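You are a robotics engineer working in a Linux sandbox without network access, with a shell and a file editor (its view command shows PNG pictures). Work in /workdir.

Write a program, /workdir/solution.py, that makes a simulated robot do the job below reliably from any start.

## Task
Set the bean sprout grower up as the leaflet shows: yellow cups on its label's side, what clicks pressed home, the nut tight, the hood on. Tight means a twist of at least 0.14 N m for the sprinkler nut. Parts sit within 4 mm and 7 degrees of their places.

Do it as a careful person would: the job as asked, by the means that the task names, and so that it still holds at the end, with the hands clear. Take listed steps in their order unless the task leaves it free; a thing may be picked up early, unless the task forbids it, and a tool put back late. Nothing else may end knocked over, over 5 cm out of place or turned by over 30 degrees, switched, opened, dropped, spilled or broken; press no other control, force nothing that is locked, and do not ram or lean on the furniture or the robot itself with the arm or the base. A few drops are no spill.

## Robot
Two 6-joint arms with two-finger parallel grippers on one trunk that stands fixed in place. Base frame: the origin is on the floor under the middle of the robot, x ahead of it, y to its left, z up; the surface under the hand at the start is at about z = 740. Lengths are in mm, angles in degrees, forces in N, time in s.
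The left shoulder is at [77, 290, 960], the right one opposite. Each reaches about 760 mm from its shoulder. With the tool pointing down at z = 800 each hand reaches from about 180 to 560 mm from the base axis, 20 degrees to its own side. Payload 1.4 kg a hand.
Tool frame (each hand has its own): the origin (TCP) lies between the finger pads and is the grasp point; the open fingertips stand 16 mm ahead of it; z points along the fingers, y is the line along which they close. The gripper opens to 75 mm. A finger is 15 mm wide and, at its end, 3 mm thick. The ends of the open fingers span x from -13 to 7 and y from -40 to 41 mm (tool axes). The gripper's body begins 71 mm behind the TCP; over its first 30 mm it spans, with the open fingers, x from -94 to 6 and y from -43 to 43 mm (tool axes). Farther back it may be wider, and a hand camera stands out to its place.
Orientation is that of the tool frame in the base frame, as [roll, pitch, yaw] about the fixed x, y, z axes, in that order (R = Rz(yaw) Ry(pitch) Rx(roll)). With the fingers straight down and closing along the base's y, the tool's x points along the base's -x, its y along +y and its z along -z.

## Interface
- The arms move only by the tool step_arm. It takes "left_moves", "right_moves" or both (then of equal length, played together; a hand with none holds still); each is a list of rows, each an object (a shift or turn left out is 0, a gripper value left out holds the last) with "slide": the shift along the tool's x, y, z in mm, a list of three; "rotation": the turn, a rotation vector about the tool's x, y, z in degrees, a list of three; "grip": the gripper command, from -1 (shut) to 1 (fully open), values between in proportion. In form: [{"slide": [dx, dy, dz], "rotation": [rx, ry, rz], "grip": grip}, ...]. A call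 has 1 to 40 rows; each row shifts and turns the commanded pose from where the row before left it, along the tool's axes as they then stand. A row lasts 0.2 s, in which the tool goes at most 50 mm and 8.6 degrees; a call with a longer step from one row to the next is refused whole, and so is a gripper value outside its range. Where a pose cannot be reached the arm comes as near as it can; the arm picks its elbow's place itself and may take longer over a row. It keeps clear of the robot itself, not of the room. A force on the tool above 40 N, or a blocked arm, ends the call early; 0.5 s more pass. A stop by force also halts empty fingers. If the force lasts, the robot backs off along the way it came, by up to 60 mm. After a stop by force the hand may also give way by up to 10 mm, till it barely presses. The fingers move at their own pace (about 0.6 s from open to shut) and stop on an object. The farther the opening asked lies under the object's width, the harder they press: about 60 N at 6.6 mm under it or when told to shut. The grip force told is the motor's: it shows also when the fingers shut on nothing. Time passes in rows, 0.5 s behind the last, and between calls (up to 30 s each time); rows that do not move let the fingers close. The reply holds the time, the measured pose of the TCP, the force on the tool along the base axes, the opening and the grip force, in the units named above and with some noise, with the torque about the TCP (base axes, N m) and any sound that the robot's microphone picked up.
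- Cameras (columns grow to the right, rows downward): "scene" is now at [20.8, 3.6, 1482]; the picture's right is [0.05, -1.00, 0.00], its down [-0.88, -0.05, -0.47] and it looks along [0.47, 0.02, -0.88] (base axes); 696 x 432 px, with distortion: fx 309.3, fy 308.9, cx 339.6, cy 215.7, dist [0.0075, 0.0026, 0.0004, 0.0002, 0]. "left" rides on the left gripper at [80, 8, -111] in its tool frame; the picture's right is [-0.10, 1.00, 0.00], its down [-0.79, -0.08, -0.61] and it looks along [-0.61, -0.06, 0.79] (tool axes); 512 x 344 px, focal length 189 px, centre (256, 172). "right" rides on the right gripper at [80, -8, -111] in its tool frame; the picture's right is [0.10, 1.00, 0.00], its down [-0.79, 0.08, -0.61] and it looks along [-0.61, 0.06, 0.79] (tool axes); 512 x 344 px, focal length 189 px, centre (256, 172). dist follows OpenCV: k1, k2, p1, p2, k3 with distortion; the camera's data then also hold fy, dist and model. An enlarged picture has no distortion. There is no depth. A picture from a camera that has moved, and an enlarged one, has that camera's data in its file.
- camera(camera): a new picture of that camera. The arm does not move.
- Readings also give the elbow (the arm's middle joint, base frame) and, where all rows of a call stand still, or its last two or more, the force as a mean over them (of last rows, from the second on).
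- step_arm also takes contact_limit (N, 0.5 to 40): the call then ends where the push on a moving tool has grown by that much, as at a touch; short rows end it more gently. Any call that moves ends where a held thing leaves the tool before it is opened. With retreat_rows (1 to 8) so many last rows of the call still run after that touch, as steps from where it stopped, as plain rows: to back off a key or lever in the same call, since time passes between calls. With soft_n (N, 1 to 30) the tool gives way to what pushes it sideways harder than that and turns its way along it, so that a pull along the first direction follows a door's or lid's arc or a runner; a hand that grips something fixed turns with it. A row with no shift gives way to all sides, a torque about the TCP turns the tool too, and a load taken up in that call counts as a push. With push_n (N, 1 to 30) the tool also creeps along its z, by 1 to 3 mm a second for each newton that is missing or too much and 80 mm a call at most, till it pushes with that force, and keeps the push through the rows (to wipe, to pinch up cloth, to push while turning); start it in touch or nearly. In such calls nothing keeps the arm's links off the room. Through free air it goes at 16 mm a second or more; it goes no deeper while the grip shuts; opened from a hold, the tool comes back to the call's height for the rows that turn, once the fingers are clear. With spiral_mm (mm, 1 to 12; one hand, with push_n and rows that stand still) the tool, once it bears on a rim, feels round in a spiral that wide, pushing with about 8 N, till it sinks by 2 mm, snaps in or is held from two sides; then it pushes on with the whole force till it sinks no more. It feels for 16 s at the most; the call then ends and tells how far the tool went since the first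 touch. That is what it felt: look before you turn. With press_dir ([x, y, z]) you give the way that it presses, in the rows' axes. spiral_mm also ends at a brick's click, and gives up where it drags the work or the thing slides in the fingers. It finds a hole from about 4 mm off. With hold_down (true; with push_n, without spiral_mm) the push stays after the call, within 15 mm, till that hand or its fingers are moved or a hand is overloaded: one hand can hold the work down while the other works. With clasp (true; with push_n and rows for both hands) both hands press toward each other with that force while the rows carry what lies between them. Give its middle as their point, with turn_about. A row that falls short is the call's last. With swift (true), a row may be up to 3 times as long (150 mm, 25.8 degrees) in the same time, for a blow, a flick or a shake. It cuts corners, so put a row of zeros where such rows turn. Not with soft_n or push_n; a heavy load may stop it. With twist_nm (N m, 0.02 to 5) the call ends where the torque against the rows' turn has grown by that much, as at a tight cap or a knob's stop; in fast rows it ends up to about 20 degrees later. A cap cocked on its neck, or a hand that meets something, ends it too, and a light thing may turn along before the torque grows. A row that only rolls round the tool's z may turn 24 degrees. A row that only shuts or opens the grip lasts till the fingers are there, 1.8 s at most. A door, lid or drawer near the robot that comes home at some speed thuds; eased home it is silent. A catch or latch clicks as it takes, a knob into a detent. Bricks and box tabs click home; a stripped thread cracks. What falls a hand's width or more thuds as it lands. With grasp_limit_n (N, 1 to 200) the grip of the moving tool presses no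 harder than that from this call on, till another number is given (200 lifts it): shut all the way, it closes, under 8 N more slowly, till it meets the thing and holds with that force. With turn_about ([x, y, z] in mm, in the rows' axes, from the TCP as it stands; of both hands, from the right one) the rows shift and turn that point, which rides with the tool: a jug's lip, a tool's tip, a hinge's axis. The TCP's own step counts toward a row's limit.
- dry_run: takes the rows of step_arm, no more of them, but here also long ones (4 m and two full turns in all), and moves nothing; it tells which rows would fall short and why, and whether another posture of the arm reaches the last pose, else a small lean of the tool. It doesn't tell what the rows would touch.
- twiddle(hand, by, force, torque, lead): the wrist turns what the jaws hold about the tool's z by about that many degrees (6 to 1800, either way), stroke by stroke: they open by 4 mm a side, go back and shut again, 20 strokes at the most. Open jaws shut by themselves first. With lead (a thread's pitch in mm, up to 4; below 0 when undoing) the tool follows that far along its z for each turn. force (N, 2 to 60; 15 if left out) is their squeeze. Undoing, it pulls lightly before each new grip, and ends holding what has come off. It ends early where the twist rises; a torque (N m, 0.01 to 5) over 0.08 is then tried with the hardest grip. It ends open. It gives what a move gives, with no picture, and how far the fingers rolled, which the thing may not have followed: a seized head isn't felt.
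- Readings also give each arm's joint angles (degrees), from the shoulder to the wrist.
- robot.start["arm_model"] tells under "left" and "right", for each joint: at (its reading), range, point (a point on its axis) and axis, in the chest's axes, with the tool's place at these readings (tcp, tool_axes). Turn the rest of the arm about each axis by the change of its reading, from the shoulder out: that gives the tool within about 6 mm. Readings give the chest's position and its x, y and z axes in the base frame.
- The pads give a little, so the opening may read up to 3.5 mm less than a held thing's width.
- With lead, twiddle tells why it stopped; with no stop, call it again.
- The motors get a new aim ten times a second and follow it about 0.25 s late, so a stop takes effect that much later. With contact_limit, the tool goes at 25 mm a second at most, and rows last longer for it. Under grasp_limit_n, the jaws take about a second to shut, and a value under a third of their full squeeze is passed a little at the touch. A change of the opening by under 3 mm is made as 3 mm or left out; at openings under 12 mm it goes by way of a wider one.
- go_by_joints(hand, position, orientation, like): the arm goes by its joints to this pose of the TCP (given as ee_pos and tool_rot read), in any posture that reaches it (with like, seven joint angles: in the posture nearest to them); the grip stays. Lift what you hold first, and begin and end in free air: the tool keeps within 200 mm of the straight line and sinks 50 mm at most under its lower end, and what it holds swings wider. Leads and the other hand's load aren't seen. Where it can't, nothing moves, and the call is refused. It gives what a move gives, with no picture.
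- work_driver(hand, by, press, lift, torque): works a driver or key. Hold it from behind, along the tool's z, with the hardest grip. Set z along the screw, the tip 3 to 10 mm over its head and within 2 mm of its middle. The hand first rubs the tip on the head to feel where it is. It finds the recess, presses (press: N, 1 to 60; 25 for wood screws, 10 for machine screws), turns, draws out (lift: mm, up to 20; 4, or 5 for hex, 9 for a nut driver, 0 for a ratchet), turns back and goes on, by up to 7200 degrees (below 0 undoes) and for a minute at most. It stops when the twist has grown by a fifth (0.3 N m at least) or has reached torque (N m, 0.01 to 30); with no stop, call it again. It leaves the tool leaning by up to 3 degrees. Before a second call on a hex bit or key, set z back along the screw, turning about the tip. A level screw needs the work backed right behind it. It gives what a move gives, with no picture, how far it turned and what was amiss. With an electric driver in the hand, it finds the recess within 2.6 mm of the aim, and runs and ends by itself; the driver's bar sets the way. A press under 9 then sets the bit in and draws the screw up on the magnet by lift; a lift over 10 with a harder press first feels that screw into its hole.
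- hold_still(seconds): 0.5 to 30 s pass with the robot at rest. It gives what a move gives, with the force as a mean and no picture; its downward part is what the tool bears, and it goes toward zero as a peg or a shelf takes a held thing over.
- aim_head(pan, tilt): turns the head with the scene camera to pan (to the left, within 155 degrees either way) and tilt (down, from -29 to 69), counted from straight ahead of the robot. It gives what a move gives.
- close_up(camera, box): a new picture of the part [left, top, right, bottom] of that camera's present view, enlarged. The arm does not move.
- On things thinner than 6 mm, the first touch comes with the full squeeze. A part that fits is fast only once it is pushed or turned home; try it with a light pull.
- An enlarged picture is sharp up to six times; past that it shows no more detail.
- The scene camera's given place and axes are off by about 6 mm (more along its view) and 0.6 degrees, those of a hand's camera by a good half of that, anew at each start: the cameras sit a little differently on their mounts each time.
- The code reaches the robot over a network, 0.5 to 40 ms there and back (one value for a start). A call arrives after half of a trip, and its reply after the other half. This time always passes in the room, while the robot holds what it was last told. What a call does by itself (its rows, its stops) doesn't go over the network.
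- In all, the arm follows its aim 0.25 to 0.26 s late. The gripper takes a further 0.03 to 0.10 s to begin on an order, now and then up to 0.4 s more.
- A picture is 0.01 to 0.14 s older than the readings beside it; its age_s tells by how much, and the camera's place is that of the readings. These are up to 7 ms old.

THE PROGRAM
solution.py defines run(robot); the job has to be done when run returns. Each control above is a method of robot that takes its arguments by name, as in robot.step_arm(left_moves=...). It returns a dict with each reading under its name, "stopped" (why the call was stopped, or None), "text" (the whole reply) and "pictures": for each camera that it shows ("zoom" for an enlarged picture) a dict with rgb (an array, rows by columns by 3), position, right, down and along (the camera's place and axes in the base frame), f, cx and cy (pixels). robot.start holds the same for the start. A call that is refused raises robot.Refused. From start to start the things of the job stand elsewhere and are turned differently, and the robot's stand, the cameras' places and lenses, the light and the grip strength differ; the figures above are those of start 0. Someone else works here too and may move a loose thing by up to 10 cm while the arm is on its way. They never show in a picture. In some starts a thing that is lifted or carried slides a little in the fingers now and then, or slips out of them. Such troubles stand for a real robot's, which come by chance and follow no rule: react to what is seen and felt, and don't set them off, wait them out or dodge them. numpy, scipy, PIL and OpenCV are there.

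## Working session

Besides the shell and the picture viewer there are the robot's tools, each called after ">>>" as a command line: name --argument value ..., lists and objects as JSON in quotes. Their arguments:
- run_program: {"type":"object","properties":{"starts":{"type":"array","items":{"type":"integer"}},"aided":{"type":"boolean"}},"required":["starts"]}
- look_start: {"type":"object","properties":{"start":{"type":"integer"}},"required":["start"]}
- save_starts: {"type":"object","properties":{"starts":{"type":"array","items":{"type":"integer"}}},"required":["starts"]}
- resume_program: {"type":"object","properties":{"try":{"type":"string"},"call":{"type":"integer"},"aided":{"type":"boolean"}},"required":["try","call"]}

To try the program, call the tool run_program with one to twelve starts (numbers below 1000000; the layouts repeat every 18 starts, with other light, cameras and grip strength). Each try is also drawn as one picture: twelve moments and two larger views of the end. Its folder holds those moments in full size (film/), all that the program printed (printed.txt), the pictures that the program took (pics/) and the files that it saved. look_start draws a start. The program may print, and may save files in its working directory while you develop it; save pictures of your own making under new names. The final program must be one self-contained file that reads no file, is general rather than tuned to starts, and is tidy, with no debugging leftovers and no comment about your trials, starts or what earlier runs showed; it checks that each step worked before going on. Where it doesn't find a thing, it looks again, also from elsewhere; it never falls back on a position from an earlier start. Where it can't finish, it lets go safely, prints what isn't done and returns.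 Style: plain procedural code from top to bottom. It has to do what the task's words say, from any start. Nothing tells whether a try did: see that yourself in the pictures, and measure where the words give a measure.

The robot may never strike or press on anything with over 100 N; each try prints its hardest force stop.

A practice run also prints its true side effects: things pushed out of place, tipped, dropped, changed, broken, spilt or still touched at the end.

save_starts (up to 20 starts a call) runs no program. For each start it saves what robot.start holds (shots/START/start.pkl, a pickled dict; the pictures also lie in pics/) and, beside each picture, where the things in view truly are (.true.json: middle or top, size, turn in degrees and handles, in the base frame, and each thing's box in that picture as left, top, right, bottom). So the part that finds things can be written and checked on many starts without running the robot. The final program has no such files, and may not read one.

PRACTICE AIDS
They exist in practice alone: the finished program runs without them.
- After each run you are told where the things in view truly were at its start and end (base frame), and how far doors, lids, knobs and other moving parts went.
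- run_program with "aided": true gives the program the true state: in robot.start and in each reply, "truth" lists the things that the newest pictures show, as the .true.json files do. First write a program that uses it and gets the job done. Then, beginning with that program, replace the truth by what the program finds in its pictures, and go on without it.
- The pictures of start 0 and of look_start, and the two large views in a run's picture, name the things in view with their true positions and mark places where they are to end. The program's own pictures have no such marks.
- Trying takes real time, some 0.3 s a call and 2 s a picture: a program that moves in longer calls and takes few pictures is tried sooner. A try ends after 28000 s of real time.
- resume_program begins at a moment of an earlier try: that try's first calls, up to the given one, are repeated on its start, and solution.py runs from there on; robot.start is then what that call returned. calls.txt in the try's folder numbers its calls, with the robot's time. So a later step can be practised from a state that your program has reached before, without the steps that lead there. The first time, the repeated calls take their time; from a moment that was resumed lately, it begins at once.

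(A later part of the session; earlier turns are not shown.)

```bash
cd /workdir && cat src/6_survey.py
```

```text
# ---------------------------------------------------------------- finding the things

TABLE, BOARD = 740.0, 749.0
# hue, saturation and brightness (the grey board's is 1), each from and to
COLOURS = {'yellow': (32, 58, 0.42, 1, 0.35, 9), 'green': (75, 145, 0.3, 1, 0.15, 9), 'blue': (200, 240, 0.33, 1, 0.2, 9),
           'red': (-18, 9, 0.42, 1, 0.3, 9), 'orange': (14, 32, 0.5, 1, 0.7, 9), 'white': (10, 72, 0.05, 0.28, 0.8, 9),
           'black': (-60, 300, 0, 0.3, 0, 0.5), 'brown': (0, 40, 0.15, 1, 0.15, 9), 'ground': (-60, 300, 0, 0.25, 0.5, 9)}
# name: colour, number, and about the area that it shows (square mm)
KIT = {'tank': ('brown', 1, 36000), 'hood': ('brown', 1, 40000), 'deck': ('white', 1, 15000), 'green cup': ('green', 2, 3600),
       'yellow cup': ('yellow', 2, 3400), 'cross': ('blue', 1, 2000), 'riser': ('blue', 1, 950), 'weight': ('white', 4, 1400),
       'pump': ('black', 1, 2100), 'nut': ('orange', 1, 750), 'cap': ('red', 1, 520)}


def add(name, pose):
    kind = name.split()[-1]
    key = next(key for key in (name + "'" * n for n in range(99)) if key not in THINGS)
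    THINGS[key] = dict(name=name, kind=kind, pose=pose, solids=SOLIDS[kind], fitted=False)
    return THINGS[key]


def named(name):
    return [t for t in THINGS.values() if t['name'] == name]


def forget(thing):
    del THINGS[next(key for key, t in THINGS.items() if t is thing)]


def half_height(kind):
    return max(solid[3] for solid in SOLIDS[kind]) / 2


def centre(thing):
    return apply(thing['pose'], [0, 0, half_height(thing['kind'])])


def tilt(T):
    return np.degrees(np.arccos(np.clip(T[..., 2, 2], -1, 1)))


def levelled(T, z):
    return frame([T[0, 3], T[1, 3], z], turn(2, heading(T)))


def lattice(xs, ys, zs):
    return np.stack(np.meshgrid(xs, ys, zs, indexing='ij'), -1).reshape(-1, 3).astype(float)


def sample(view, image, points):
    """The image's values where the points show, and which of them are in the picture."""
    seen = apply(inv(view['pose']), points)
    uv = pixels(view, seen).round().astype(int)
    inside = np.clip(uv, 0, view['size'] - 1)
    return image[inside[..., 1], inside[..., 0]], (uv == inside).all(-1) & (seen[..., 2] > 20)


def in_sight(eye, points, things):
    """Which points have a free line to the eye."""
    along = points[:, None] + np.arange(8, 330, 9)[:, None] * unit(eye - points)[:, None]
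    free = gaps(frame(along.reshape(-1, 3)), np.zeros((1, 4)), things).min(1, initial=9) > 0
    return free.reshape(len(points), -1).all(1)


def grey_of(view):
    """The colour that the board has in a wide view."""
    tones, inside = sample(view, view['tone'], apply(THINGS['board']['pose'], lattice(range(-160, 161, 10), range(-400, 401, 10), 0)))
    tones = tones[inside] if inside.sum() > 50 else view['tone'].reshape(-1, 3)
    hues = tones / tones.sum(1, keepdims=True)
    return np.median(tones[np.argsort(np.abs(hues - 1 / 3).sum(1) + (tones.mean(1) < 70))[:len(tones) // 2]], 0)


def painted(view, colour):
    hsv = cv2.cvtColor(np.float32((view['tone'] - 14) / (view['grey'] - 14)), cv2.COLOR_RGB2HSV)
    hsv[..., 0] = (hsv[..., 0] + 60) % 360 - 60
    return ((hsv >= COLOURS[colour][::2]) & (hsv <= COLOURS[colour][1::2])).all(2).astype(np.uint8)


def silhouette(view, faces):
    seen, mask = apply(inv(view['pose']), faces).reshape(-1, 3), np.zeros(view['size'][::-1], np.uint8)
    if seen[:, 2].min() > 10:
        cv2.fillConvexPoly(mask, cv2.convexHull(pixels(view, seen).round().astype(np.int32)), 1)
    return cv2.dilate(mask, np.ones((5, 5), np.uint8)) > 0


def halves(board):
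    return [scene_view(apply(board, oblong(200, 340, 0, (20, y))), 0) for y in (280, -280)]


def find_body(view):
    """Where the robot's own body shows: its front edge, the nearest in the picture, tells how far the camera is off."""
    def likelihood(T):
        behind, before = (sample(view, np.log(view['tone']), apply(T, lattice(x, range(-400, 401, 10), 860)))[0] for x in (160, 166))
        return np.minimum(np.abs(before - behind).mean(1), 0.15).mean() - 0.002 * T[0, 3]

    T = max((frame([x, 0, 0], turn(2, yaw)) for x in range(-26, 27, 2) for yaw in np.arange(-2, 2.1, 0.4)), key=likelihood)
    T, score, _ = refine([view], SHAPES['robot'], T, [3, 0.01, 0.01, 0.01, 0.01, 0.5], None, (4, 3, 2, 2))
    return T if score > 0.4 else frame()


def find_board(view):
    """Find the grey board by its border on the greener table, and set the scene camera level on it."""
    def border(view, points, outward, width):
        inner, outer = (sample(view, np.log(view['tone']) @ [-0.5, 1, -0.5], points + d * outward) for d in (-width, width))
        return (np.clip(outer[0] - inner[0], -0.1, 0.1) * inner[1]).mean(-1)

    spots, rim = lattice(range(280, 660, 6), range(-260, 261, 6), BOARD), oblong(169, 408.4, 0, per_side=24)
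    outward, options = oblong(170, 409.4, 0, per_side=24) - rim, []
    for R in turn(2, np.arange(-15, 16, 3)):
        steps = border(view, spots[:, None] + rim @ R.T, outward @ R.T, 9)
        options.append((steps.max(), frame(spots[steps.argmax()], R)))
    T, SCENE['pose'] = max(options, key=lambda option: option[0])[1], view['pose']
    views, draws = halves(T), np.random.default_rng(0).normal(size=(12, 6)) * [5, 5, 6, 0.5, 0.5, 1]
    found = [refine(views, SHAPES['board'], T @ frame(d[:3], rotmat(d[3:])), [20, 20, 8, 0.6, 0.6, 2], faces_of([THINGS['robot']]),
                    (10, 8, 6, 4, 3, 2, 2), T) for d in draws]
    T, score, _ = max(found, key=lambda fit: fit[1] + 5 * sum(border(v, apply(fit[0], rim), outward @ fit[0][:3, :3].T, 4) for v in views))
    show('board', view, [(SHAPES['board'], T)], None, score, T[:3, 3], rotvec(T[:3, :3]))  #D
    if score < 0.15:
        raise Trouble('the board is not seen')
    eye = view['pose'][:3, 3]
    fix = frame(eye, rotmat(np.degrees(np.cross(T[:3, 2], UP)))) @ frame(-eye)
    fix = shifted(fix, (BOARD - (fix @ T)[2, 3]) * UP)
    fix = inv(find_body(dict(view, pose=fix @ view['pose']))) @ fix
    add('board', levelled(fix @ T, BOARD))
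    SCENE['pose'] = view['pose'] = fix @ view['pose']


def sweep(view, shape, height, turns, count=3):
    """The likeliest poses of a large thing that stands on a level, by its edges."""
    spots, scores, C = lattice(range(230, 860, 8), range(-700, 701, 8), height), [], inv(view['pose'])
    for R in turns:
        points, directions = edge_points(view, shape, frame([500, 0, height], R), count=70, margin=999)
        seen = np.float32(apply(C, spots))[:, None] + np.float32(points @ R.T @ C[:3, :3].T)
        along = np.float32(directions @ R.T @ C[:3, :3].T)
        tangent = along[:, :2] * seen[..., 2:] - seen[..., :2] * along[:, 2:]
        way = np.round(np.arctan2(tangent[..., 0], -tangent[..., 1]) * 12 / np.pi).astype(int) % 12
        at = np.clip(pixels(view, seen) + 1.5, 0, view['size'] + 1).astype(int)
        scores.append(edge_maps(view, 3)[way, at[..., 1], at[..., 0]].mean(1))
    best, which = np.max(scores, 0), np.argmax(scores, 0)
    for _ in range(count):
        k = best.argmax()
        yield frame(spots[k], turns[which[k]])
        best[np.linalg.norm(spots - spots[k], axis=1) < 40] = -9


def patches(view, name):
    """Where patches of a part's colour lie that may be that part, each with a rank (low is likely)."""
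    colour, _, area = KIT[name]
    mask, known, around = painted(view, colour), False, painted(view, 'ground')
    for thing in THINGS.values():
        if thing['kind'] in SHAPES and thing['kind'] != 'board':
            hull = silhouette(view, faces_of([thing]))
            known = known | hull
            if thing['name'] not in KIT or KIT[thing['name']][0] == colour:
                mask[hull] = 0
    _, _, boxes, middles = cv2.connectedComponentsWithStats(cv2.morphologyEx(mask, cv2.MORPH_OPEN, np.ones((2, 2))))
    found, eye = [], view['pose'][:3, 3]
    for (left, top, wide, high, size), (u, v) in zip(boxes[1:], middles[1:]):
        ray = view['pose'][:3, :3] @ np.r_[([u, v] - view['centre']) / view['f'], 1]
        depth = (BOARD + 0.9 * half_height(name.split()[-1]) - eye[2]) / min(ray[2], -0.05)
        point, share, pad = eye + depth * ray, size * (depth / view['f']) ** 2 / area, int(25 * view['f'] / depth)
        if 0.04 < share < 4 and 140 < point[0] < 900 and abs(point[1]) < 850:
            ground = around[max(top - pad, 0):top + high + pad, max(left - pad, 0):left + wide + pad].mean()
            found.append((abs(np.log(share)) + known[int(v), int(u)] + 8 * max(0.3 - ground, 0), point))
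    return found


def resting(kind, T, eye):
    """Slide a pose to where the part lies on something: seen from afar, along the line of sight to the
    farthest such place in view; seen from close by, straight up or down."""
    middle, things = apply(T, [0, 0, half_height(kind)]), [t for t in THINGS.values() if t['kind'] not in ('robot', 'hood')]
    far = np.linalg.norm(middle - eye) > 500
    shifts = np.arange(-220, 90, 0.7)[:, None] * unit(middle - eye) if far else np.arange(-40, 25, 0.5)[:, None] * -UP
    supports = [t for t in things if t['fitted'] or t['kind'] in ('table', 'board', 'deck')]
    free = gaps(shifted(T, shifts), part_balls(kind), supports).min(1) > -0.3
    shifts = shifts[:-1][free[:-1] & ~free[1:] & (middle[2] + shifts[:-1, 2] > TABLE)]
    if len(shifts) == 0:
        return shifted(T, 999 * UP)
    shown = shifts[in_sight(eye, middle + shifts + 6 * UP, supports)]
    return shifted(T, shown[-1] if len(shown) else shifts[-1])


def standing_out(view, name, shape, T, blockers):
    """How much more of a part's colour the view shows on the shape than round it."""
    faces, mask = apply(inv(view['pose']) @ T, shape['faces']), painted(view, KIT[name][0])
    middles = faces.mean(1)
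    area = np.maximum(-(np.cross(faces[:, 1] - faces[:, 0], faces[:, 2] - faces[:, 0]) * middles).sum(1), 0)
    middles = middles[np.searchsorted(np.cumsum(area), (np.arange(80) + 0.5) / 80 * area.sum())]
    middles = middles[~hidden(middles, apply(inv(view['pose']), blockers))]
    if len(middles) == 0:
        return 0.0
    middle = faces.mean((0, 1))
    around = middle + ring(np.linalg.norm(faces - middle, axis=2).max() + 6, 0, 40)
    on, beside = (sample(view, mask, apply(view['pose'], points))[0].mean() for points in (middles, around))
    return on - beside


def identify(view, name, middle, reach, blockers, yaws=None):
    """Fit a part near a point, upright or else lying any way. Gives its pose and how sure that is."""
    kind, eye, found = name.split()[-1], view['pose'][:3, 3], []
    down = frame([0, 0, -half_height(kind)])
    shape, repeat = moved(SHAPES[kind], down), 36 if kind == 'nut' else PARTS[kind]['repeat']
    standing = join(shape, moved(SHAPES['holder'], down)) if kind == 'riser' else shape
    upright = turn(2, np.arange(0, repeat, 9) if yaws is None else yaws)
    leaning = rotmat(np.random.default_rng(0).normal(size=(50, 3)) * [16, 16, 0]) @ turn(2, 37 * np.arange(50))
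    lying = (turn(2, np.arange(0, 360, 9))[:, None] @ turn(1, [120 if kind == 'weight' else 90]) @ turn(2, [0, 18] if kind == 'nut' else [0])).reshape(-1, 3, 3)
    tumbled = Rotation.random(260 if repeat == 90 else 130, random_state=0).as_matrix()
    enough = 0.55 if kind in ('hood', 'deck', 'riser') else 0.92 if kind == 'cap' else 0.75
    depth = 0.03 * np.linalg.norm(middle - eye) + 8

    def drawn(form, T, blockers, margin):
        return len(np.unique(pixels(view, apply(inv(view['pose']) @ T, edge_points(view, form, T, blockers, 900, margin)[0])) // 4, axis=0))

    for form, turns, slant in ((standing, upright, 0.3), (shape, leaning, 8), (shape, lying, 8), (shape, tumbled, 12)):
        for T, score, _ in fits(view, form, frame(middle, turns), reach, [depth] * 3 + [slant, slant, 6], blockers, 2 + len(turns) // 12):
            length = drawn(form, T, blockers, -3)
            raw = score; sup = weakest_support(view, form, T, blockers); col = standing_out(view, name, shape, T, blockers)  #D
            score = min(score, 1.6 * weakest_support(view, form, T, blockers))
            score *= 1 if kind == 'hood' else np.clip(standing_out(view, name, shape, T, blockers) / 0.3, 0, 1)
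            score *= min(length / (0.65 * drawn(form, T, None, 999) + 10), 1)
            found.append((score * length ** 0.5 * (1 - slant / 120), score, T))
            DEV[id(T)] = 'raw %.2f sup %.2f col %.2f' % (raw, sup, col)  #D
        _, score, T = max(found, key=lambda fit: fit[0])
        if score > enough:
            break
    why = DEV[id(T)]; [DEV.pop(id(f[2]), 0) for f in found]  #D
    if kind == 'cross' and tilt(T) > 90:
        T = T @ frame(R=turn(0, 180))
    T = (levelled(T, T[2, 3]) if tilt(T) < 6 else T) @ down
    rest = resting(kind, T, eye)
    furniture = [t for t in THINGS.values() if t['kind'] in ('robot', 'basket', 'leaflet')]
    if (rest[2, 3] > 900 or np.linalg.norm(rest[:3, 3] - T[:3, 3]) > 1.5 * depth
            or gaps(rest[None], part_balls(kind), furniture).min() < -15):
        why += ' IMPLAUSIBLE %.2f' % score  #D
        score = 0
    show(kind, view, [(SHAPES[kind], rest)], blockers, score, rest[:3, 3], 'tilt %.0f' % tilt(T), 'depth %.1f' % (T[2, 3] - rest[2, 3]), why)  #D
    return T if kind == 'cross' and T[2, 3] > rest[2, 3] else rest, score - 0.2 * (kind == 'cap')


def look_for(name, views, look, least):
    """Enlarge the likeliest patches in the views, until all parts of this name are found or no patch is left."""
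    tried, radius = [], 8 + np.sqrt(KIT[name][2])
    while name in missing() and len(tried) < 3 + 2 * KIT[name][1]:
        ranked = sorted((patch for view in views for patch in patches(view, name)), key=lambda patch: patch[0])
        points = [point for _, point in ranked if all(np.linalg.norm(point - other) > 12 for other in tried)]
        if not points:
            return
        tried.append(points[0])
        view, blockers = look(points[0][None], 18 + radius)
        view['grey'] = views[0]['grey']
        T, score = identify(view, name, points[0], 8 + 0.4 * radius, blockers)
        if score > least and all(np.linalg.norm(T[:3, 3] - other['pose'][:3, 3]) > 15 for other in named(name)):
            add(name, T)


def scene_look(points, margin):
    """An enlarged scene picture, and what may hide things in it; the edge of the robot's body is given some room."""
    return scene_view(points, margin), np.concatenate([faces_of(THINGS.values()), SHAPES['robot']['faces'] + [3, 0, 0]])


def find_tank(view):
    """Find the empty tank. Its white spigot tells on which side the label is."""
    for guess in sweep(view, SHAPES['tank'], BOARD, turn(2, np.arange(0, 90, 6)), 4):
        near, blockers = scene_look(apply(guess, oblong(92, 92, 40)), 45)
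        T, score, _ = locate(near, SHAPES['tank'], [guess], 16, [8, 8, 1, 0.1, 0.1, 3], blockers)
        show('tank', near, [(SHAPES['tank'], T)], blockers, score, T[:3, 3], heading(T))  #D
        if score > 0.4:
            spigots = [sample(near, near['tone'], apply(T @ Q, ring(2, 16, 8, (0, -48))))[0].mean() for Q in QUARTERS]
            SCENE['tank'] = levelled(T @ QUARTERS[np.argmax(spigots)], BOARD)
            add('tank', SCENE['tank'])['fitted'] = True
            return
    raise Trouble('the tank is not seen')


def follow_tank(view):
    """Find the tank again with all that is in it: it stands loose and may have been moved."""
    shape, blockers = shape_of(fitted()), faces_of([t for t in THINGS.values() if not t['fitted']])
    best, best_score = None, 0.25
    for guess in [SCENE['tank'], *sweep(view, shape, BOARD, turn(2, heading(SCENE['tank']) + np.arange(-42, 43, 6)))]:
        near = scene_view(apply(guess, np.vstack([oblong(92, 92, 0), oblong(92, 92, 100)])), 30)
        T, score, _ = locate(near, shape, [guess], 16, [8, 8, 1, 0.1, 0.1, 3], blockers)
        show('retank', near, [(shape, T)], blockers, score, (inv(SCENE['tank']) @ T)[:3, 3], heading(T) - heading(SCENE['tank']))  #D
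        if score > best_score:
            best, best_score = levelled(T, BOARD), score + 0.05
        if score > 0.42:
            break
    if best is None:
        raise Trouble('the tank is not seen')
    SCENE['tank'] = best
    move_along(fitted(), best)


def missing():
    return [name for name, (_, number, _) in KIT.items() if len(named(name)) < number]


def find_furniture(view):
    for kind, turns in (('basket', turn(2, np.arange(0, 180, 6))), ('leaflet', turn(2, np.arange(-30, 31, 3)) @ turn(1, 29.5))):
        found = [refine([view], SHAPES[kind], T, [8, 8, 2, 0.3, 0.3, 2], None, (5, 4, 3, 2)) for T in sweep(view, SHAPES[kind], TABLE, turns)]
        T, score, _ = max(found, key=lambda fit: fit[1])
        show(kind, view, [(SHAPES[kind], T)], None, score)  #D
        if score > 0.35:
            add(kind, T)


def look_around(pan):
    """Take a new scene picture and find the tank in it; till it is found, also aim the head and find all that stands fixed."""
    if 'tank' in THINGS:
        view = SCENE['lens'] = make_view(SCENE['robot'].camera(camera='scene')['pictures']['scene'], SCENE['pose'])
        view['grey'] = grey_of(view)
        return follow_tank(view)
    for thing in named('board') + named('basket') + named('leaflet'):
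        forget(thing)
    order(ARMS['left'], 'aim_head', pan=pan, tilt=56)
    view = SCENE['lens'] = make_view(SCENE['robot'].camera(camera='scene')['pictures']['scene'])
    find_board(view)
    find_furniture(view)
    view['grey'] = grey_of(view)
    find_tank(view)


def survey(names, least):
    """Find the missing parts of these names with the scene camera."""
    view = SCENE['lens']
    for name in [name for name in missing() if name in names and name in ('hood', 'deck')]:
        for guess in sweep(view, SHAPES[name], BOARD, turn(2, np.arange(0, 90, 6))):
            middle = apply(guess, [0, 0, half_height(name)])
            near, blockers = scene_look(middle[None], 150)
            T, score = identify(dict(near, grey=view['grey']), name, middle, 16, blockers, [heading(guess)])
            if score > least:
                add(name, T)
                break
    views = [dict(half, grey=view['grey']) for half in halves(THINGS['board']['pose'])]
    for name in names:
        look_for(name, views, scene_look, least)
    for name, stand in (('riser', 'holder'), ('cross', 'peg')):
        for thing in named(name):
            if stand not in THINGS and tilt(thing['pose']) < 6 and thing['pose'][2, 3] < BOARD + 14:
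                add(stand, levelled(thing['pose'], BOARD))


def search(name, least):
    """Take a hand's camera to where it sees what the scene camera does not, and then over all the rest."""
    things = [t for t in THINGS.values() if t['kind'] not in ('table', 'board')]
    spots = apply(THINGS['board']['pose'], lattice(range(-195, 200, 30), range(-540, 601, 30), 14))
    spots = spots[gaps(frame(spots), np.zeros((1, 4)), things).min(1) > 0]
    worth = np.where(in_sight(SCENE['pose'][:3, 3], spots, things), 0.03, 1) * (1 + 2 * (np.abs(spots - spots.mean(0))[:, 1] < 450))
    hints = [point for rank, point in patches(SCENE['lens'], name) if rank < 2.5]
    spots, worth, options = np.vstack([spots, *hints]), np.r_[worth, [40] * len(hints)], []
    for arm in ARMS.values():
        points = lattice(range(270, 600, 80), SIDE[arm['hand']] * np.arange(0, 600, 110), 950)
        out = points - shoulder(arm['hand'])
        poses = np.concatenate([tool_pose(points, np.degrees(np.arctan2(out[:, 1], out[:, 0])) + swing, -5) for swing in (-50, 0, 50)])
        for T in poses[(joints(arm, poses)[1] > 8) & (gaps(poses, hand_balls(arm['hand'], 75), things).min(1) > 35)]:
            eye = T @ arm['mount']
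            seen = apply(inv(eye), spots)
            shown = (np.abs(seen[:, :2]) < seen[:, 2:] * [1.15, 0.75]).all(1) & (np.linalg.norm(seen, axis=1) < 400)
            shown[shown] = in_sight(eye[:3, 3], spots[shown], things) & ~hidden(seen[shown], apply(inv(arm['mount']), fingers(75, 4)['faces']))
            options.append((arm, T, shown))
    for _ in range(6):
        if name not in missing():
            return
        arm, T, shown = max(options, key=lambda option: worth[option[2]].sum())
        note('search', missing(), arm['hand'], T[:3, 3], heading(T), worth[shown].sum(), worth.sum())  #D
        worth[shown] *= 0.02
        park_others(arm)
        travel(arm, T, 75, 35)
        view = hand_view(arm, tool(arm)[None, :3, 3], 999)
        view['grey'] = grey_of(view)
        look_for(name, [view], lambda points, margin: (hand_view(arm, points, margin), screens(arm)), least)
```

```bash
cd /workdir && sed -n 1,350p src/7_job.py
```

```text
# ---------------------------------------------------------------- choosing a grip

LEANS = np.arange(-35, 56, 5)
LIGHT = 6           # N: a squeeze that gives way before the riser does
SPARE = 14          # how much wider than a part the fingers open
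HOOD_RISE = 128     # how high over its seat the hood is carried, to clear the nut


def grip_pose(kind, yaw, lean, raised=0):
    """The tool's pose in the part's frame, with the lowest corner of the fingertips at the part's tip height."""
    part, lean = PARTS[kind], np.asarray(lean, float)
    c, s = np.cos(np.radians(lean)), np.sin(np.radians(lean))
    height = part['tips'] + raised + np.max([(z - 9) * c + x * s for x, z in ((4.2, 16), (6, 11), (-7, 16), (-22, -4))], 0)
    at = np.stack([part['out'] + 0 * height, 0 * height, height], -1)
    return frame(R=turn(2, yaw)) @ tool_pose(at, 0, lean) @ frame(-PADS)


def awkwardness(arm, poses, lift, width, things, screening=()):
    """How ill each tool pose suits, with the way back along the fingers and a lift (inf: it cannot be done).

    The screening things should not stand between the camera and the pads. Poses that were tried in vain suit less."""
    ways = [poses, poses @ frame([0, 0, -40]), shifted(poses, lift * UP)]
    q, room = joints(arm, np.array(ways))
    q, room = q[0], room.min(0)
    cost = 0.3 * np.maximum(16 - room, 0) ** 2 + 80 * np.maximum(2 - room, 0) + (q[..., 4] / 14) ** 2 + (q[..., 5] / 35) ** 2
    for T in arm['tried']:
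        cost += 50 * np.exp(-np.square((poses - T) / [0.5, 0.5, 0.5, 60]).sum((-1, -2)))
    cost = np.where(room > -3, cost + np.maximum(-SIDE[arm['hand']] * q[..., 0] - 45, 0) ** 2 / 20, np.inf)
    able = np.isfinite(cost)
    if able.any():
        gap = np.min([clearance(arm, T[able], hand_balls(arm['hand'], width), things) for T in ways], 0)
        lines_of_sight = np.concatenate([np.linspace([*PADS, 20], [80, 0, z, 0], 12) for z in (-111, -151)])
        sight_gap = gaps(poses[able], lines_of_sight, named('robot') + [t for t in screening if t['kind'] not in ('table', 'board')])
        trouble = (np.maximum(12 - gap, 0) ** 2).sum(1) + (np.clip(-sight_gap, 0, 20) ** 2).sum(1)
        cost[able] += np.where((gap.min(1) > 0.3) & (sight_gap[:, 0] > -10), trouble, np.inf)
    return cost


def choose_grip(arm, thing, seat, rise):
    """The best grip for taking a thing to its seat: its cost, the grip, and the seat turned to suit the arm."""
    part = PARTS[thing['kind']]
    yaws = np.arange(0, 360, 6 if part['facets'] == 36 else 5)
    off_its_peg = thing['kind'] == 'cross' and thing['pose'][2, 3] < BOARD + 4
    grips = grip_pose(thing['kind'], yaws, LEANS[:, None], 2.5 * off_its_peg)
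    others, width = in_the_way(arm, thing), part['width'] + SPARE
    take = awkwardness(arm, thing['pose'] @ grips, part['free'] + 8, width, others + [thing], others)
    take[:, yaws % part['facets'] != 0] = np.inf
    put = awkwardness(arm, seat @ grips, rise, width, others + [dict(thing, pose=seat)])
    take[LEANS > max(45, LEANS[(put < put.min() + 150).any(1).argmax()] + 5)] = np.inf      # better to move the part nearer first
    same = (yaws[:, None] - yaws) % part['repeat'] == 0
    cost = np.where(same, take[:, :, None] + put[:, None], np.inf) + (((LEANS - 22) / 5) ** 2)[:, None, None]
    lean, at_take, at_put = np.unravel_index(cost.argmin(), cost.shape)
    if thing['kind'] != 'weight' and np.isfinite(cost.min()): note('grip', arm['hand'], thing['name'], 'lean', LEANS[lean], 'yaw', yaws[at_take], yaws[at_put], 'cost %.0f %.0f %.0f' % (cost.min(), take[lean, at_take], put[lean, at_put]))  #D
    return cost.min(), grips[lean, at_take], yaws[at_put] - yaws[at_take]


# ---------------------------------------------------------------- taking and fitting a part

def take(arm, thing, grip):
    """Grip a part and lift it. Gives False where it is not as expected, so that a new plan is needed."""
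    part, shape = PARTS[thing['kind']], SHAPES[thing['kind']]
    width, slant = min(part['width'] + SPARE, 75), 1 if tilt(thing['pose']) < 1 else 4
    park_others(arm)
    travel(arm, thing['pose'] @ grip @ frame([0, 0, -40]), width)
    doubt = [3, 3, 4 if thing['kind'] == 'cross' or slant > 1 else 1.5, slant, slant, 2]
    T = sight(arm, hand_view(arm, outline(thing), 22), shape, thing['pose'], doubt, screens(arm, thing), 0.42, 35)
    arm['tried'].append(thing['pose'] @ grip)
    if T is None:       # it may have been moved, or stand on something
        thing['pose'] = sight(arm, hand_view(arm, outline(thing), 50), shape, thing['pose'], [14, 14, 14, 4, 4, 14], screens(arm, thing), 0.6, 12)
        if thing['pose'] is None:
            forget(thing)
        return False
    thing['pose'] = T
    if joints(arm, T @ grip)[1] < -4 or clearance(arm, (T @ grip)[None], hand_balls(arm['hand'], width), [])[0, -1] < -2:
        return False
    settle(arm, T @ grip @ frame([0, 0, -6]), 4)
    view = hand_view(arm, outline(thing), 6)
    T, score, _ = locate(view, shape, [thing['pose']], 5, [1.5, 1.5, 1.5, 0.5, 0.5, 0.7], screens(arm, thing), 1)
    show('near', view, [(shape, T)], screens(arm, thing), score, (inv(thing['pose']) @ T)[:3, 3], (inv(T @ grip) @ tool(arm))[:3, 3])  #D
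    if score < 0.3:
        raise Trouble('the %s is not between the fingers' % thing['name'])
    thing['pose'] = T
    settle(arm, T @ grip)
    set_fingers(arm, 0, part['squeeze'])
    note('width', arm['width'])  #D
    if not part['width'] - 8 < arm['width'] < part['width'] + 2.5:
        set_fingers(arm, width)
        raise Trouble('the fingers did not close on the %s' % thing['name'])
    seen = inv(tool(arm)) @ thing['pose']
    pads = apply(seen, grip[:3, 3] + 9 * grip[:3, 2])
    square_on = rotmat(np.degrees(np.cross(seen[:3, :3] @ grip[:3, 1] if part['facets'] > 5 else
                                           unit(np.array([0, 1, 0]) - seen[:3, 2] * seen[1, 2]), [0, 1, 0])))
    arm['held'], arm['grip'], arm['taken'] = thing, inv(frame(pads * [1, 0, 1], square_on) @ frame(-pads) @ seen), tool(arm)
    straight(arm, shifted(tool(arm), (part['free'] + 8) * (T[:3, 2] if tilt(T) < 8 else UP)), 8)
    check_load(arm)
    return True


def let_go(arm):
    thing = arm['held']
    thing['pose'] = tool(arm) @ inv(arm['grip'])
    arm['held'] = None
    set_fingers(arm, min(PARTS[thing['kind']]['width'] + SPARE, 75))
    straight(arm, tool(arm) @ frame([0, 0, -40]))


def put_down(arm, T):
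    """Lower the tool to a pose at which what it holds stands on something, and let go."""
    travel(arm, shifted(T, (PARTS[arm['held']['kind']]['free'] + 12) * UP))
    straight(arm, shifted(T, -5 * UP), 5, free=False)
    press(arm, 0)
    let_go(arm)


def free_spots(thing):
    """Places on the board or the table with room for a part and the fingers."""
    view, board, radius = SCENE['lens'], THINGS['board'], np.linalg.norm(part_balls(thing['kind'])[:, :2], axis=1).max()
    spots = lattice(range(240, 640, 30), range(-600, 601, 30), BOARD)
    inside = ([170, 410] - np.abs(apply(inv(board['pose']), spots)[:, :2])).min(1)
    spots[inside < 0, 2] = TABLE
    others = [t for t in THINGS.values() if t is not thing and t['kind'] not in ('table', 'board')]
    room = gaps(frame(spots + 8 * UP), np.zeros((1, 4)), others).min(1)
    plain = sample(view, painted(view, 'ground'), spots[:, None] + ring(radius + 20, 0, 16))[0].mean(1) > 0.85
    good = plain & (np.abs(inside) > radius + 12) & (room > radius + 20)
    return spots[good], np.maximum(radius + 50 - room[good], 0) + np.maximum(radius + 35 - np.abs(inside[good]), 0)


def choose_move(arm, thing):
    """The best way to stand a part up within easy reach, or else to lay it down on the way there: cost, grip, tool pose."""
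    part, (spots, cramped) = PARTS[thing['kind']], free_spots(thing)
    out = (spots - shoulder(arm['hand']))[:, :2]
    cramped = cramped + (np.maximum(np.abs(np.linalg.norm(out, axis=1) - 330) - 50, 0) / 10) ** 2
    cramped = cramped + np.linalg.norm(spots - centre(thing), axis=1) / 20 + np.maximum(290 - spots[:, 0], 0) / 3
    near = np.argsort(cramped)[:36]
    yaws, leans, width = np.arange(0, 360, part['facets']), np.arange(-180, 180, 5), min(part['width'] + SPARE, 75)
    slants = {s: s * s / 10 for s in ((0,) if thing['kind'] == 'riser' else (-20, -10, 0, 10, 20))}
    if tilt(thing['pose']) > 45:
        slants.update({side * s: (300 if tilt(thing['pose']) < 135 else 100) + (s - 90) ** 2 / 10 for s in (80, 90, 100, 110) for side in (1, -1)})
    headings = np.degrees(np.arctan2(out[near, 1], out[near, 0])) + np.array([-40, 0, 40])[:, None]
    others, balls, best = in_the_way(arm, thing), part_balls(thing['kind']), (np.inf, None, None)
    for depth in (9, 12):
        grips = frame(R=turn(2, yaws)) @ tool_pose([part['out'], 0, part['waist']], 0, leans[:, None]) @ frame([0, 0, -depth])
        poses, take_cost = thing['pose'] @ grips, np.full(grips.shape[:2], np.inf)
        sensible = (poses[..., 2, 2] < -0.5) & (np.abs(poses[..., 2, 1]) < 0.4)
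        take_cost[sensible] = awkwardness(arm, poses[sensible], part['free'] + 8, width, others + [thing], others) + 5 * (depth - 9)
        for lean, costs, row in zip(leans, take_cost, grips):
            for slant, penalty in slants.items():
                lean_down = (lean - slant + 180) % 360 - 180
                if costs.min() + penalty < best[0] and -45 <= lean_down <= 60 and len(near):
                    held = tool_pose([0, 0, 0], 0, lean_down) @ inv(row[costs.argmin()])
                    offset = apply(held, [0, 0, half_height(thing['kind'])]) * [1, 1, 0] + (apply(held, balls[:, :3])[:, 2].min() - 2) * UP
                    downs = frame(spots[near], turn(2, headings)) @ tool_pose(-offset, 0, lean_down)
                    cost = costs.min() + penalty + cramped[near] + awkwardness(arm, downs, 25, width, others)
                    if abs(slant) > 45:     # the grip that will stand it up has to be possible there, too
                        next_grip = tool_pose([0, 0, part['width'] / 2 + 3], 0, -30 if slant > 0 else 40) @ frame([0, 0, -12])
                        cost += awkwardness(arm, frame(spots[near], turn(2, headings)) @ next_grip, 25, width, others)
                    if cost.min() < best[0]:
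                        best = cost.min(), row[costs.argmin()], downs.reshape(-1, 4, 4)[cost.argmin()]
                        DEV['move'] = (lean, slant, lean_down, depth, costs.min())  #D
    note('move', arm['hand'], thing['name'], '%.0f' % best[0], DEV.pop('move', None), None if best[2] is None else best[2][:3, 3])  #D
    return best


def restage(things):
    """Move one of some parts that no single grip takes to the seat."""
    plans = [(*choose_move(arm, thing), arm, thing) for thing in things for arm in ARMS.values()]
    cost, grip, down, arm, thing = min(plans, key=lambda plan: plan[0])
    if not np.isfinite(cost):
        raise Trouble('no hand can take the %s' % thing['name'])
    if take(arm, thing, grip):
        goal = down @ inv(grip) @ arm['grip']
        put_down(arm, frame(goal[:3, 3], down[:3, :3]))
        forget(thing)


def landing(arm, tip, height):
    """The joints and the place of a point on the tool, once the shoulder alone has lowered it to a height."""
    q = arm['q'].copy()
    for _ in range(3):
        point = apply(tool(arm, q), tip)
        q[1] += (height - point[2]) / rates(arm, point, q)[2, 1]
    return q, point


def line_up(arm, mouth, play, tries=12):
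    """Trim the wrist until lowering the shoulder would bring the part's foot onto the mouth."""
    tip = inv(arm['grip'])[:3, 3]
    for _ in range(tries):
        q, point = landing(arm, tip, mouth[2])
        miss = (mouth - point)[:2]
        note('line', miss, 'gap %.1f' % (apply(tool(arm), tip)[2] - mouth[2]))  #D
        if np.linalg.norm(miss) < play:
            return
        J = rates(arm, point, q)
        J = J[:2] - np.outer(J[:2, 1], J[2] / J[2, 1])
        step = np.zeros(6)
        step[[3, 4]] = np.linalg.solve(J[:, [3, 4]], miss)
        if abs(step[4]) < 0.3:
            step[4], step[[3, 5]] = 0, np.linalg.solve(J[:, [3, 5]], miss)
        nudge(arm, np.clip(step, -2, 2) * (np.abs(step) * np.linalg.norm(J, axis=0) > 0.55 * play))


def poise(arm, seat, height, drop):
    """Bring the part to where the shoulder alone lowers it, by drop mm, to this height over its seat."""
    over = seat @ frame([0, 0, height])
    q = joints(arm, over @ arm['grip'])[0]
    q[1] += drop / rates(arm, over[:3, 3], q)[2, 1]
    straight(arm, tool(arm, q), 8)


def lower(arm, height):
    """Lower the part's foot to a height by the shoulder alone, so that the other joints' friction holds them."""
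    ahead = lag(arm, arm['q'])
    aim = landing(arm, inv(arm['grip'])[:3, 3], height)[0] + ahead + np.eye(6)[1] * arm['band']
    send(arm, list(np.linspace(arm['q'] + ahead, aim, 5)) + [aim])


def height_over(arm, seat):
    return (inv(seat) @ tool(arm) @ inv(arm['grip']))[2, 3]


def look_at_work(arm, base):
    """Find the base and the held part afresh. The deck is found together with the riser that stands in it."""
    group = [base] + [t for t in fitted() if (base['kind'], t['kind']) == ('deck', 'riser')]
    wide, near = sight_grower(arm, outline(base), 10), check_load(arm)
    shape, blockers, doubt = shape_of(group), screens(arm, *group), [1, 1, 0.5, 0.3, 0.3, 0.5]
    T = locate(wide, shape, [base['pose']], 3, doubt, blockers, 1, 3)[0]
    T, score, info = refine([wide, near], shape, T, doubt, blockers, (4, 3, 3, 2, 2))
    show('base', wide, [(shape, T)], blockers, score, (inv(base['pose']) @ T)[:3, 3], rotvec((inv(base['pose']) @ T)[:3, :3]), np.sqrt(np.diag(np.linalg.inv(info + 1e-2 * np.eye(6)))))  #D
    if base['kind'] in ('deck', 'cross') and score > 0.45:
        off = inv(base['pose']) @ T
        move_along(group, base['pose'] @ levelled(off, 0))
    return T


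def press_home(arm, most):
    """Press what the fingers hold down, harder and harder till it clicks, and ease off."""
    for force in (3, 6, 10, 15, 20, 25, 30):
        if force <= most and not clicked():
            press(arm, force)
            note('press', force, tool(arm)[:3, 3])  #D
    press(arm, 0)


def centre_up(arm, base, place):
    """Shift a part that has play on its seat to the middle of its place in the tank."""
    for _ in range(2):
        seat, tank = look_at_work(arm, base) @ place, THINGS['tank']['pose']
        x, y, z = apply(inv(tank), seat[:3, 3])
        seat[:3, 3] = apply(tank, [40 * round(x / 40) + 1, 40 * round(y / 40), z])      # parts show 1 mm farther off than they are
        note('centre', (inv(seat) @ arm['held']['pose'])[:3, 3], '%.1f %.1f' % (x, y))  #D
        if np.linalg.norm((inv(seat) @ arm['held']['pose'])[:2, 3]) < (1.7 if base['kind'] == 'tank' else 2.4):
            return
        poise(arm, seat, 0, 4)
        line_up(arm, seat[:3, 3], 0.8, 4)
        lower(arm, seat[2, 3] - 3)
        press(arm, 0)


def insert(arm, base, place):
    """Bring the held part into its place, which is given in the frame of the base."""
    thing = arm['held']
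    kind, entry = thing['kind'], PARTS[thing['kind']]['entry']
    travel(arm, base['pose'] @ place @ frame([0, 0, entry + 22]) @ arm['grip'])
    check_load(arm)
    sight_grower(arm, outline(THINGS['tank']))
    arm['tried'].append(base['pose'] @ place @ arm['grip'])
    for farther in (0, 0, -1.2, 1.2, -2.4, 2.4):        # along the camera's view, where it judges least well
        goal = base['pose'] @ place @ arm['grip']
        if gaps(goal[None], hand_balls(arm['hand'], arm['width']), in_the_way(arm)).min() < -1.5:
            raise Trouble('the %s has slid too far in the fingers' % thing['name'])
        listen_anew()
        poise(arm, base['pose'] @ place, entry, 6.5)
        seat = look_at_work(arm, base) @ place
        mouth = apply(seat, [0, 0, entry])
        line_up(arm, mouth + farther * unit((mouth - (tool(arm) @ arm['mount'])[:3, 3]) * [1, 1, 0]), PARTS[kind]['play'])
        lower(arm, mouth[2] - 9)
        where(arm, seat, 'lowered')  #D
        if height_over(arm, seat) > entry - 4:
            press_home(arm, 3)
            where(arm, seat, 'pushed')  #D
        if height_over(arm, seat) > entry - 3 and not clicked() and kind != 'nut':
            feel_in(arm)
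            where(arm, seat, 'felt')  #D
        if height_over(arm, seat) > entry - 3 and not clicked():
            continue
        if kind in ('cup', 'cross'):
            set_fingers(arm, 0, LIGHT)
        if not clicked() and (kind in CLICKING or height_over(arm, seat) > 4):
            straight(arm, seat @ frame([0, 0, -2]) @ arm['grip'], 6, free=False)
            where(arm, seat, 'down')  #D
        if height_over(arm, seat) > 6 and not clicked() and kind not in ('cup', 'cross', 'nut'):
            feel_in(arm)
            where(arm, seat, 'felt')  #D
        press_home(arm, 30 if kind in CLICKING else 3)
        where(arm, seat, 'eased')  #D
        if clicked() if kind in CLICKING else height_over(arm, seat) < (entry - 6 if kind == 'cross' else 4):      # the cross slides on by itself
            if kind in ('deck', 'cup', 'weight'):
                centre_up(arm, base, place)
            return
        set_fingers(arm, 0, PARTS[kind]['squeeze'])
    raise Trouble('the %s does not go in' % thing['name'])


def seated(view, kind, seat, blockers, reach=6):
    """The pose of a part, if the view shows it on its seat."""
    depths, yaws = ((0, -4, -8), (0, 9, 18, 27)) if kind == 'nut' else ((0,), (0,))
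    guesses = [seat @ frame([0, 0, z], turn(2, yaw)) for z in depths for yaw in yaws]
    T, score, _ = locate(view, SHAPES[kind], guesses, reach, [2, 2, 3, 1.5, 1.5, 3], blockers)
    off = inv(seat) @ T
    heights = apply(off, ring(SOLIDS[kind][0][4], 0, 8))[:, 2]
    show('placed', view, [(SHAPES[kind], T)], blockers, score, off[:3, 3], rotvec(off[:3, :3]))  #D
    if score > 0.38 and np.linalg.norm(off[:2, 3]) < 7 and heights.max() < 4.5 and heights.min() > min(depths) - 6:
        yaw = heading(off) if kind in ('deck', 'cross', 'nut', 'hood') else 0
        return seat @ frame(off[:3, 3] * [kind != 'riser', kind != 'riser', kind == 'nut'], turn(2, yaw))


def share_out(loose, seats):
    """The plan for the first seat, where the loose parts are shared out among the seats as suits the arms best."""
    rise = HOOD_RISE if loose[0]['kind'] == 'hood' else PARTS[loose[0]['kind']]['entry'] + 22
    plans = [[min(((*choose_grip(arm, thing, seat, rise), arm, thing) for arm in ARMS.values()), key=lambda plan: plan[0])
              for thing in loose] for seat in seats[:len(loose)]]
    costs = [[min(plan[0], 1500 - 100 * k) for plan in row] for k, row in enumerate(plans)]
    return plans[0][linear_sum_assignment(costs)[1][0]]


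def fit(name, places):
    """Take a loose part of this name to the first of some places, each a base and a pose in its frame.

    Gives the part, or None if it is not there yet."""
    kind, loose, (base, place) = name.split()[-1], [t for t in named(name) if not t['fitted']], places[0]
    if not loose:
        raise Trouble('no %s is found' % name)
    cost, grip, yaw, arm, thing = share_out(loose, [each['pose'] @ at for each, at in places])
    note('plan', arm['hand'], name, 'cost %.0f' % cost, 'lean %.0f' % np.degrees(np.arccos(-grip[2, 2])), thing['pose'][:3, 3])  #D
    if not np.isfinite(cost):
        return restage(loose)
    if not take(arm, thing, grip):
        return None
    SCENE['may be seated'] = True
    if kind == 'hood':
        cover(arm, base['pose'] @ place @ frame(R=turn(2, yaw)))
        let_go(arm)
        view, blockers = grower_view(np.concatenate([hand_faces(arm), faces_of([thing])])), hand_faces(arm)
    else:
        insert(arm, base, place @ frame(R=turn(2, yaw)))
        let_go(arm)
        view = hand_view(arm, outline(thing), 25)
        view['pose'] = sight_grower(arm, outline(THINGS['tank']))['pose']
```

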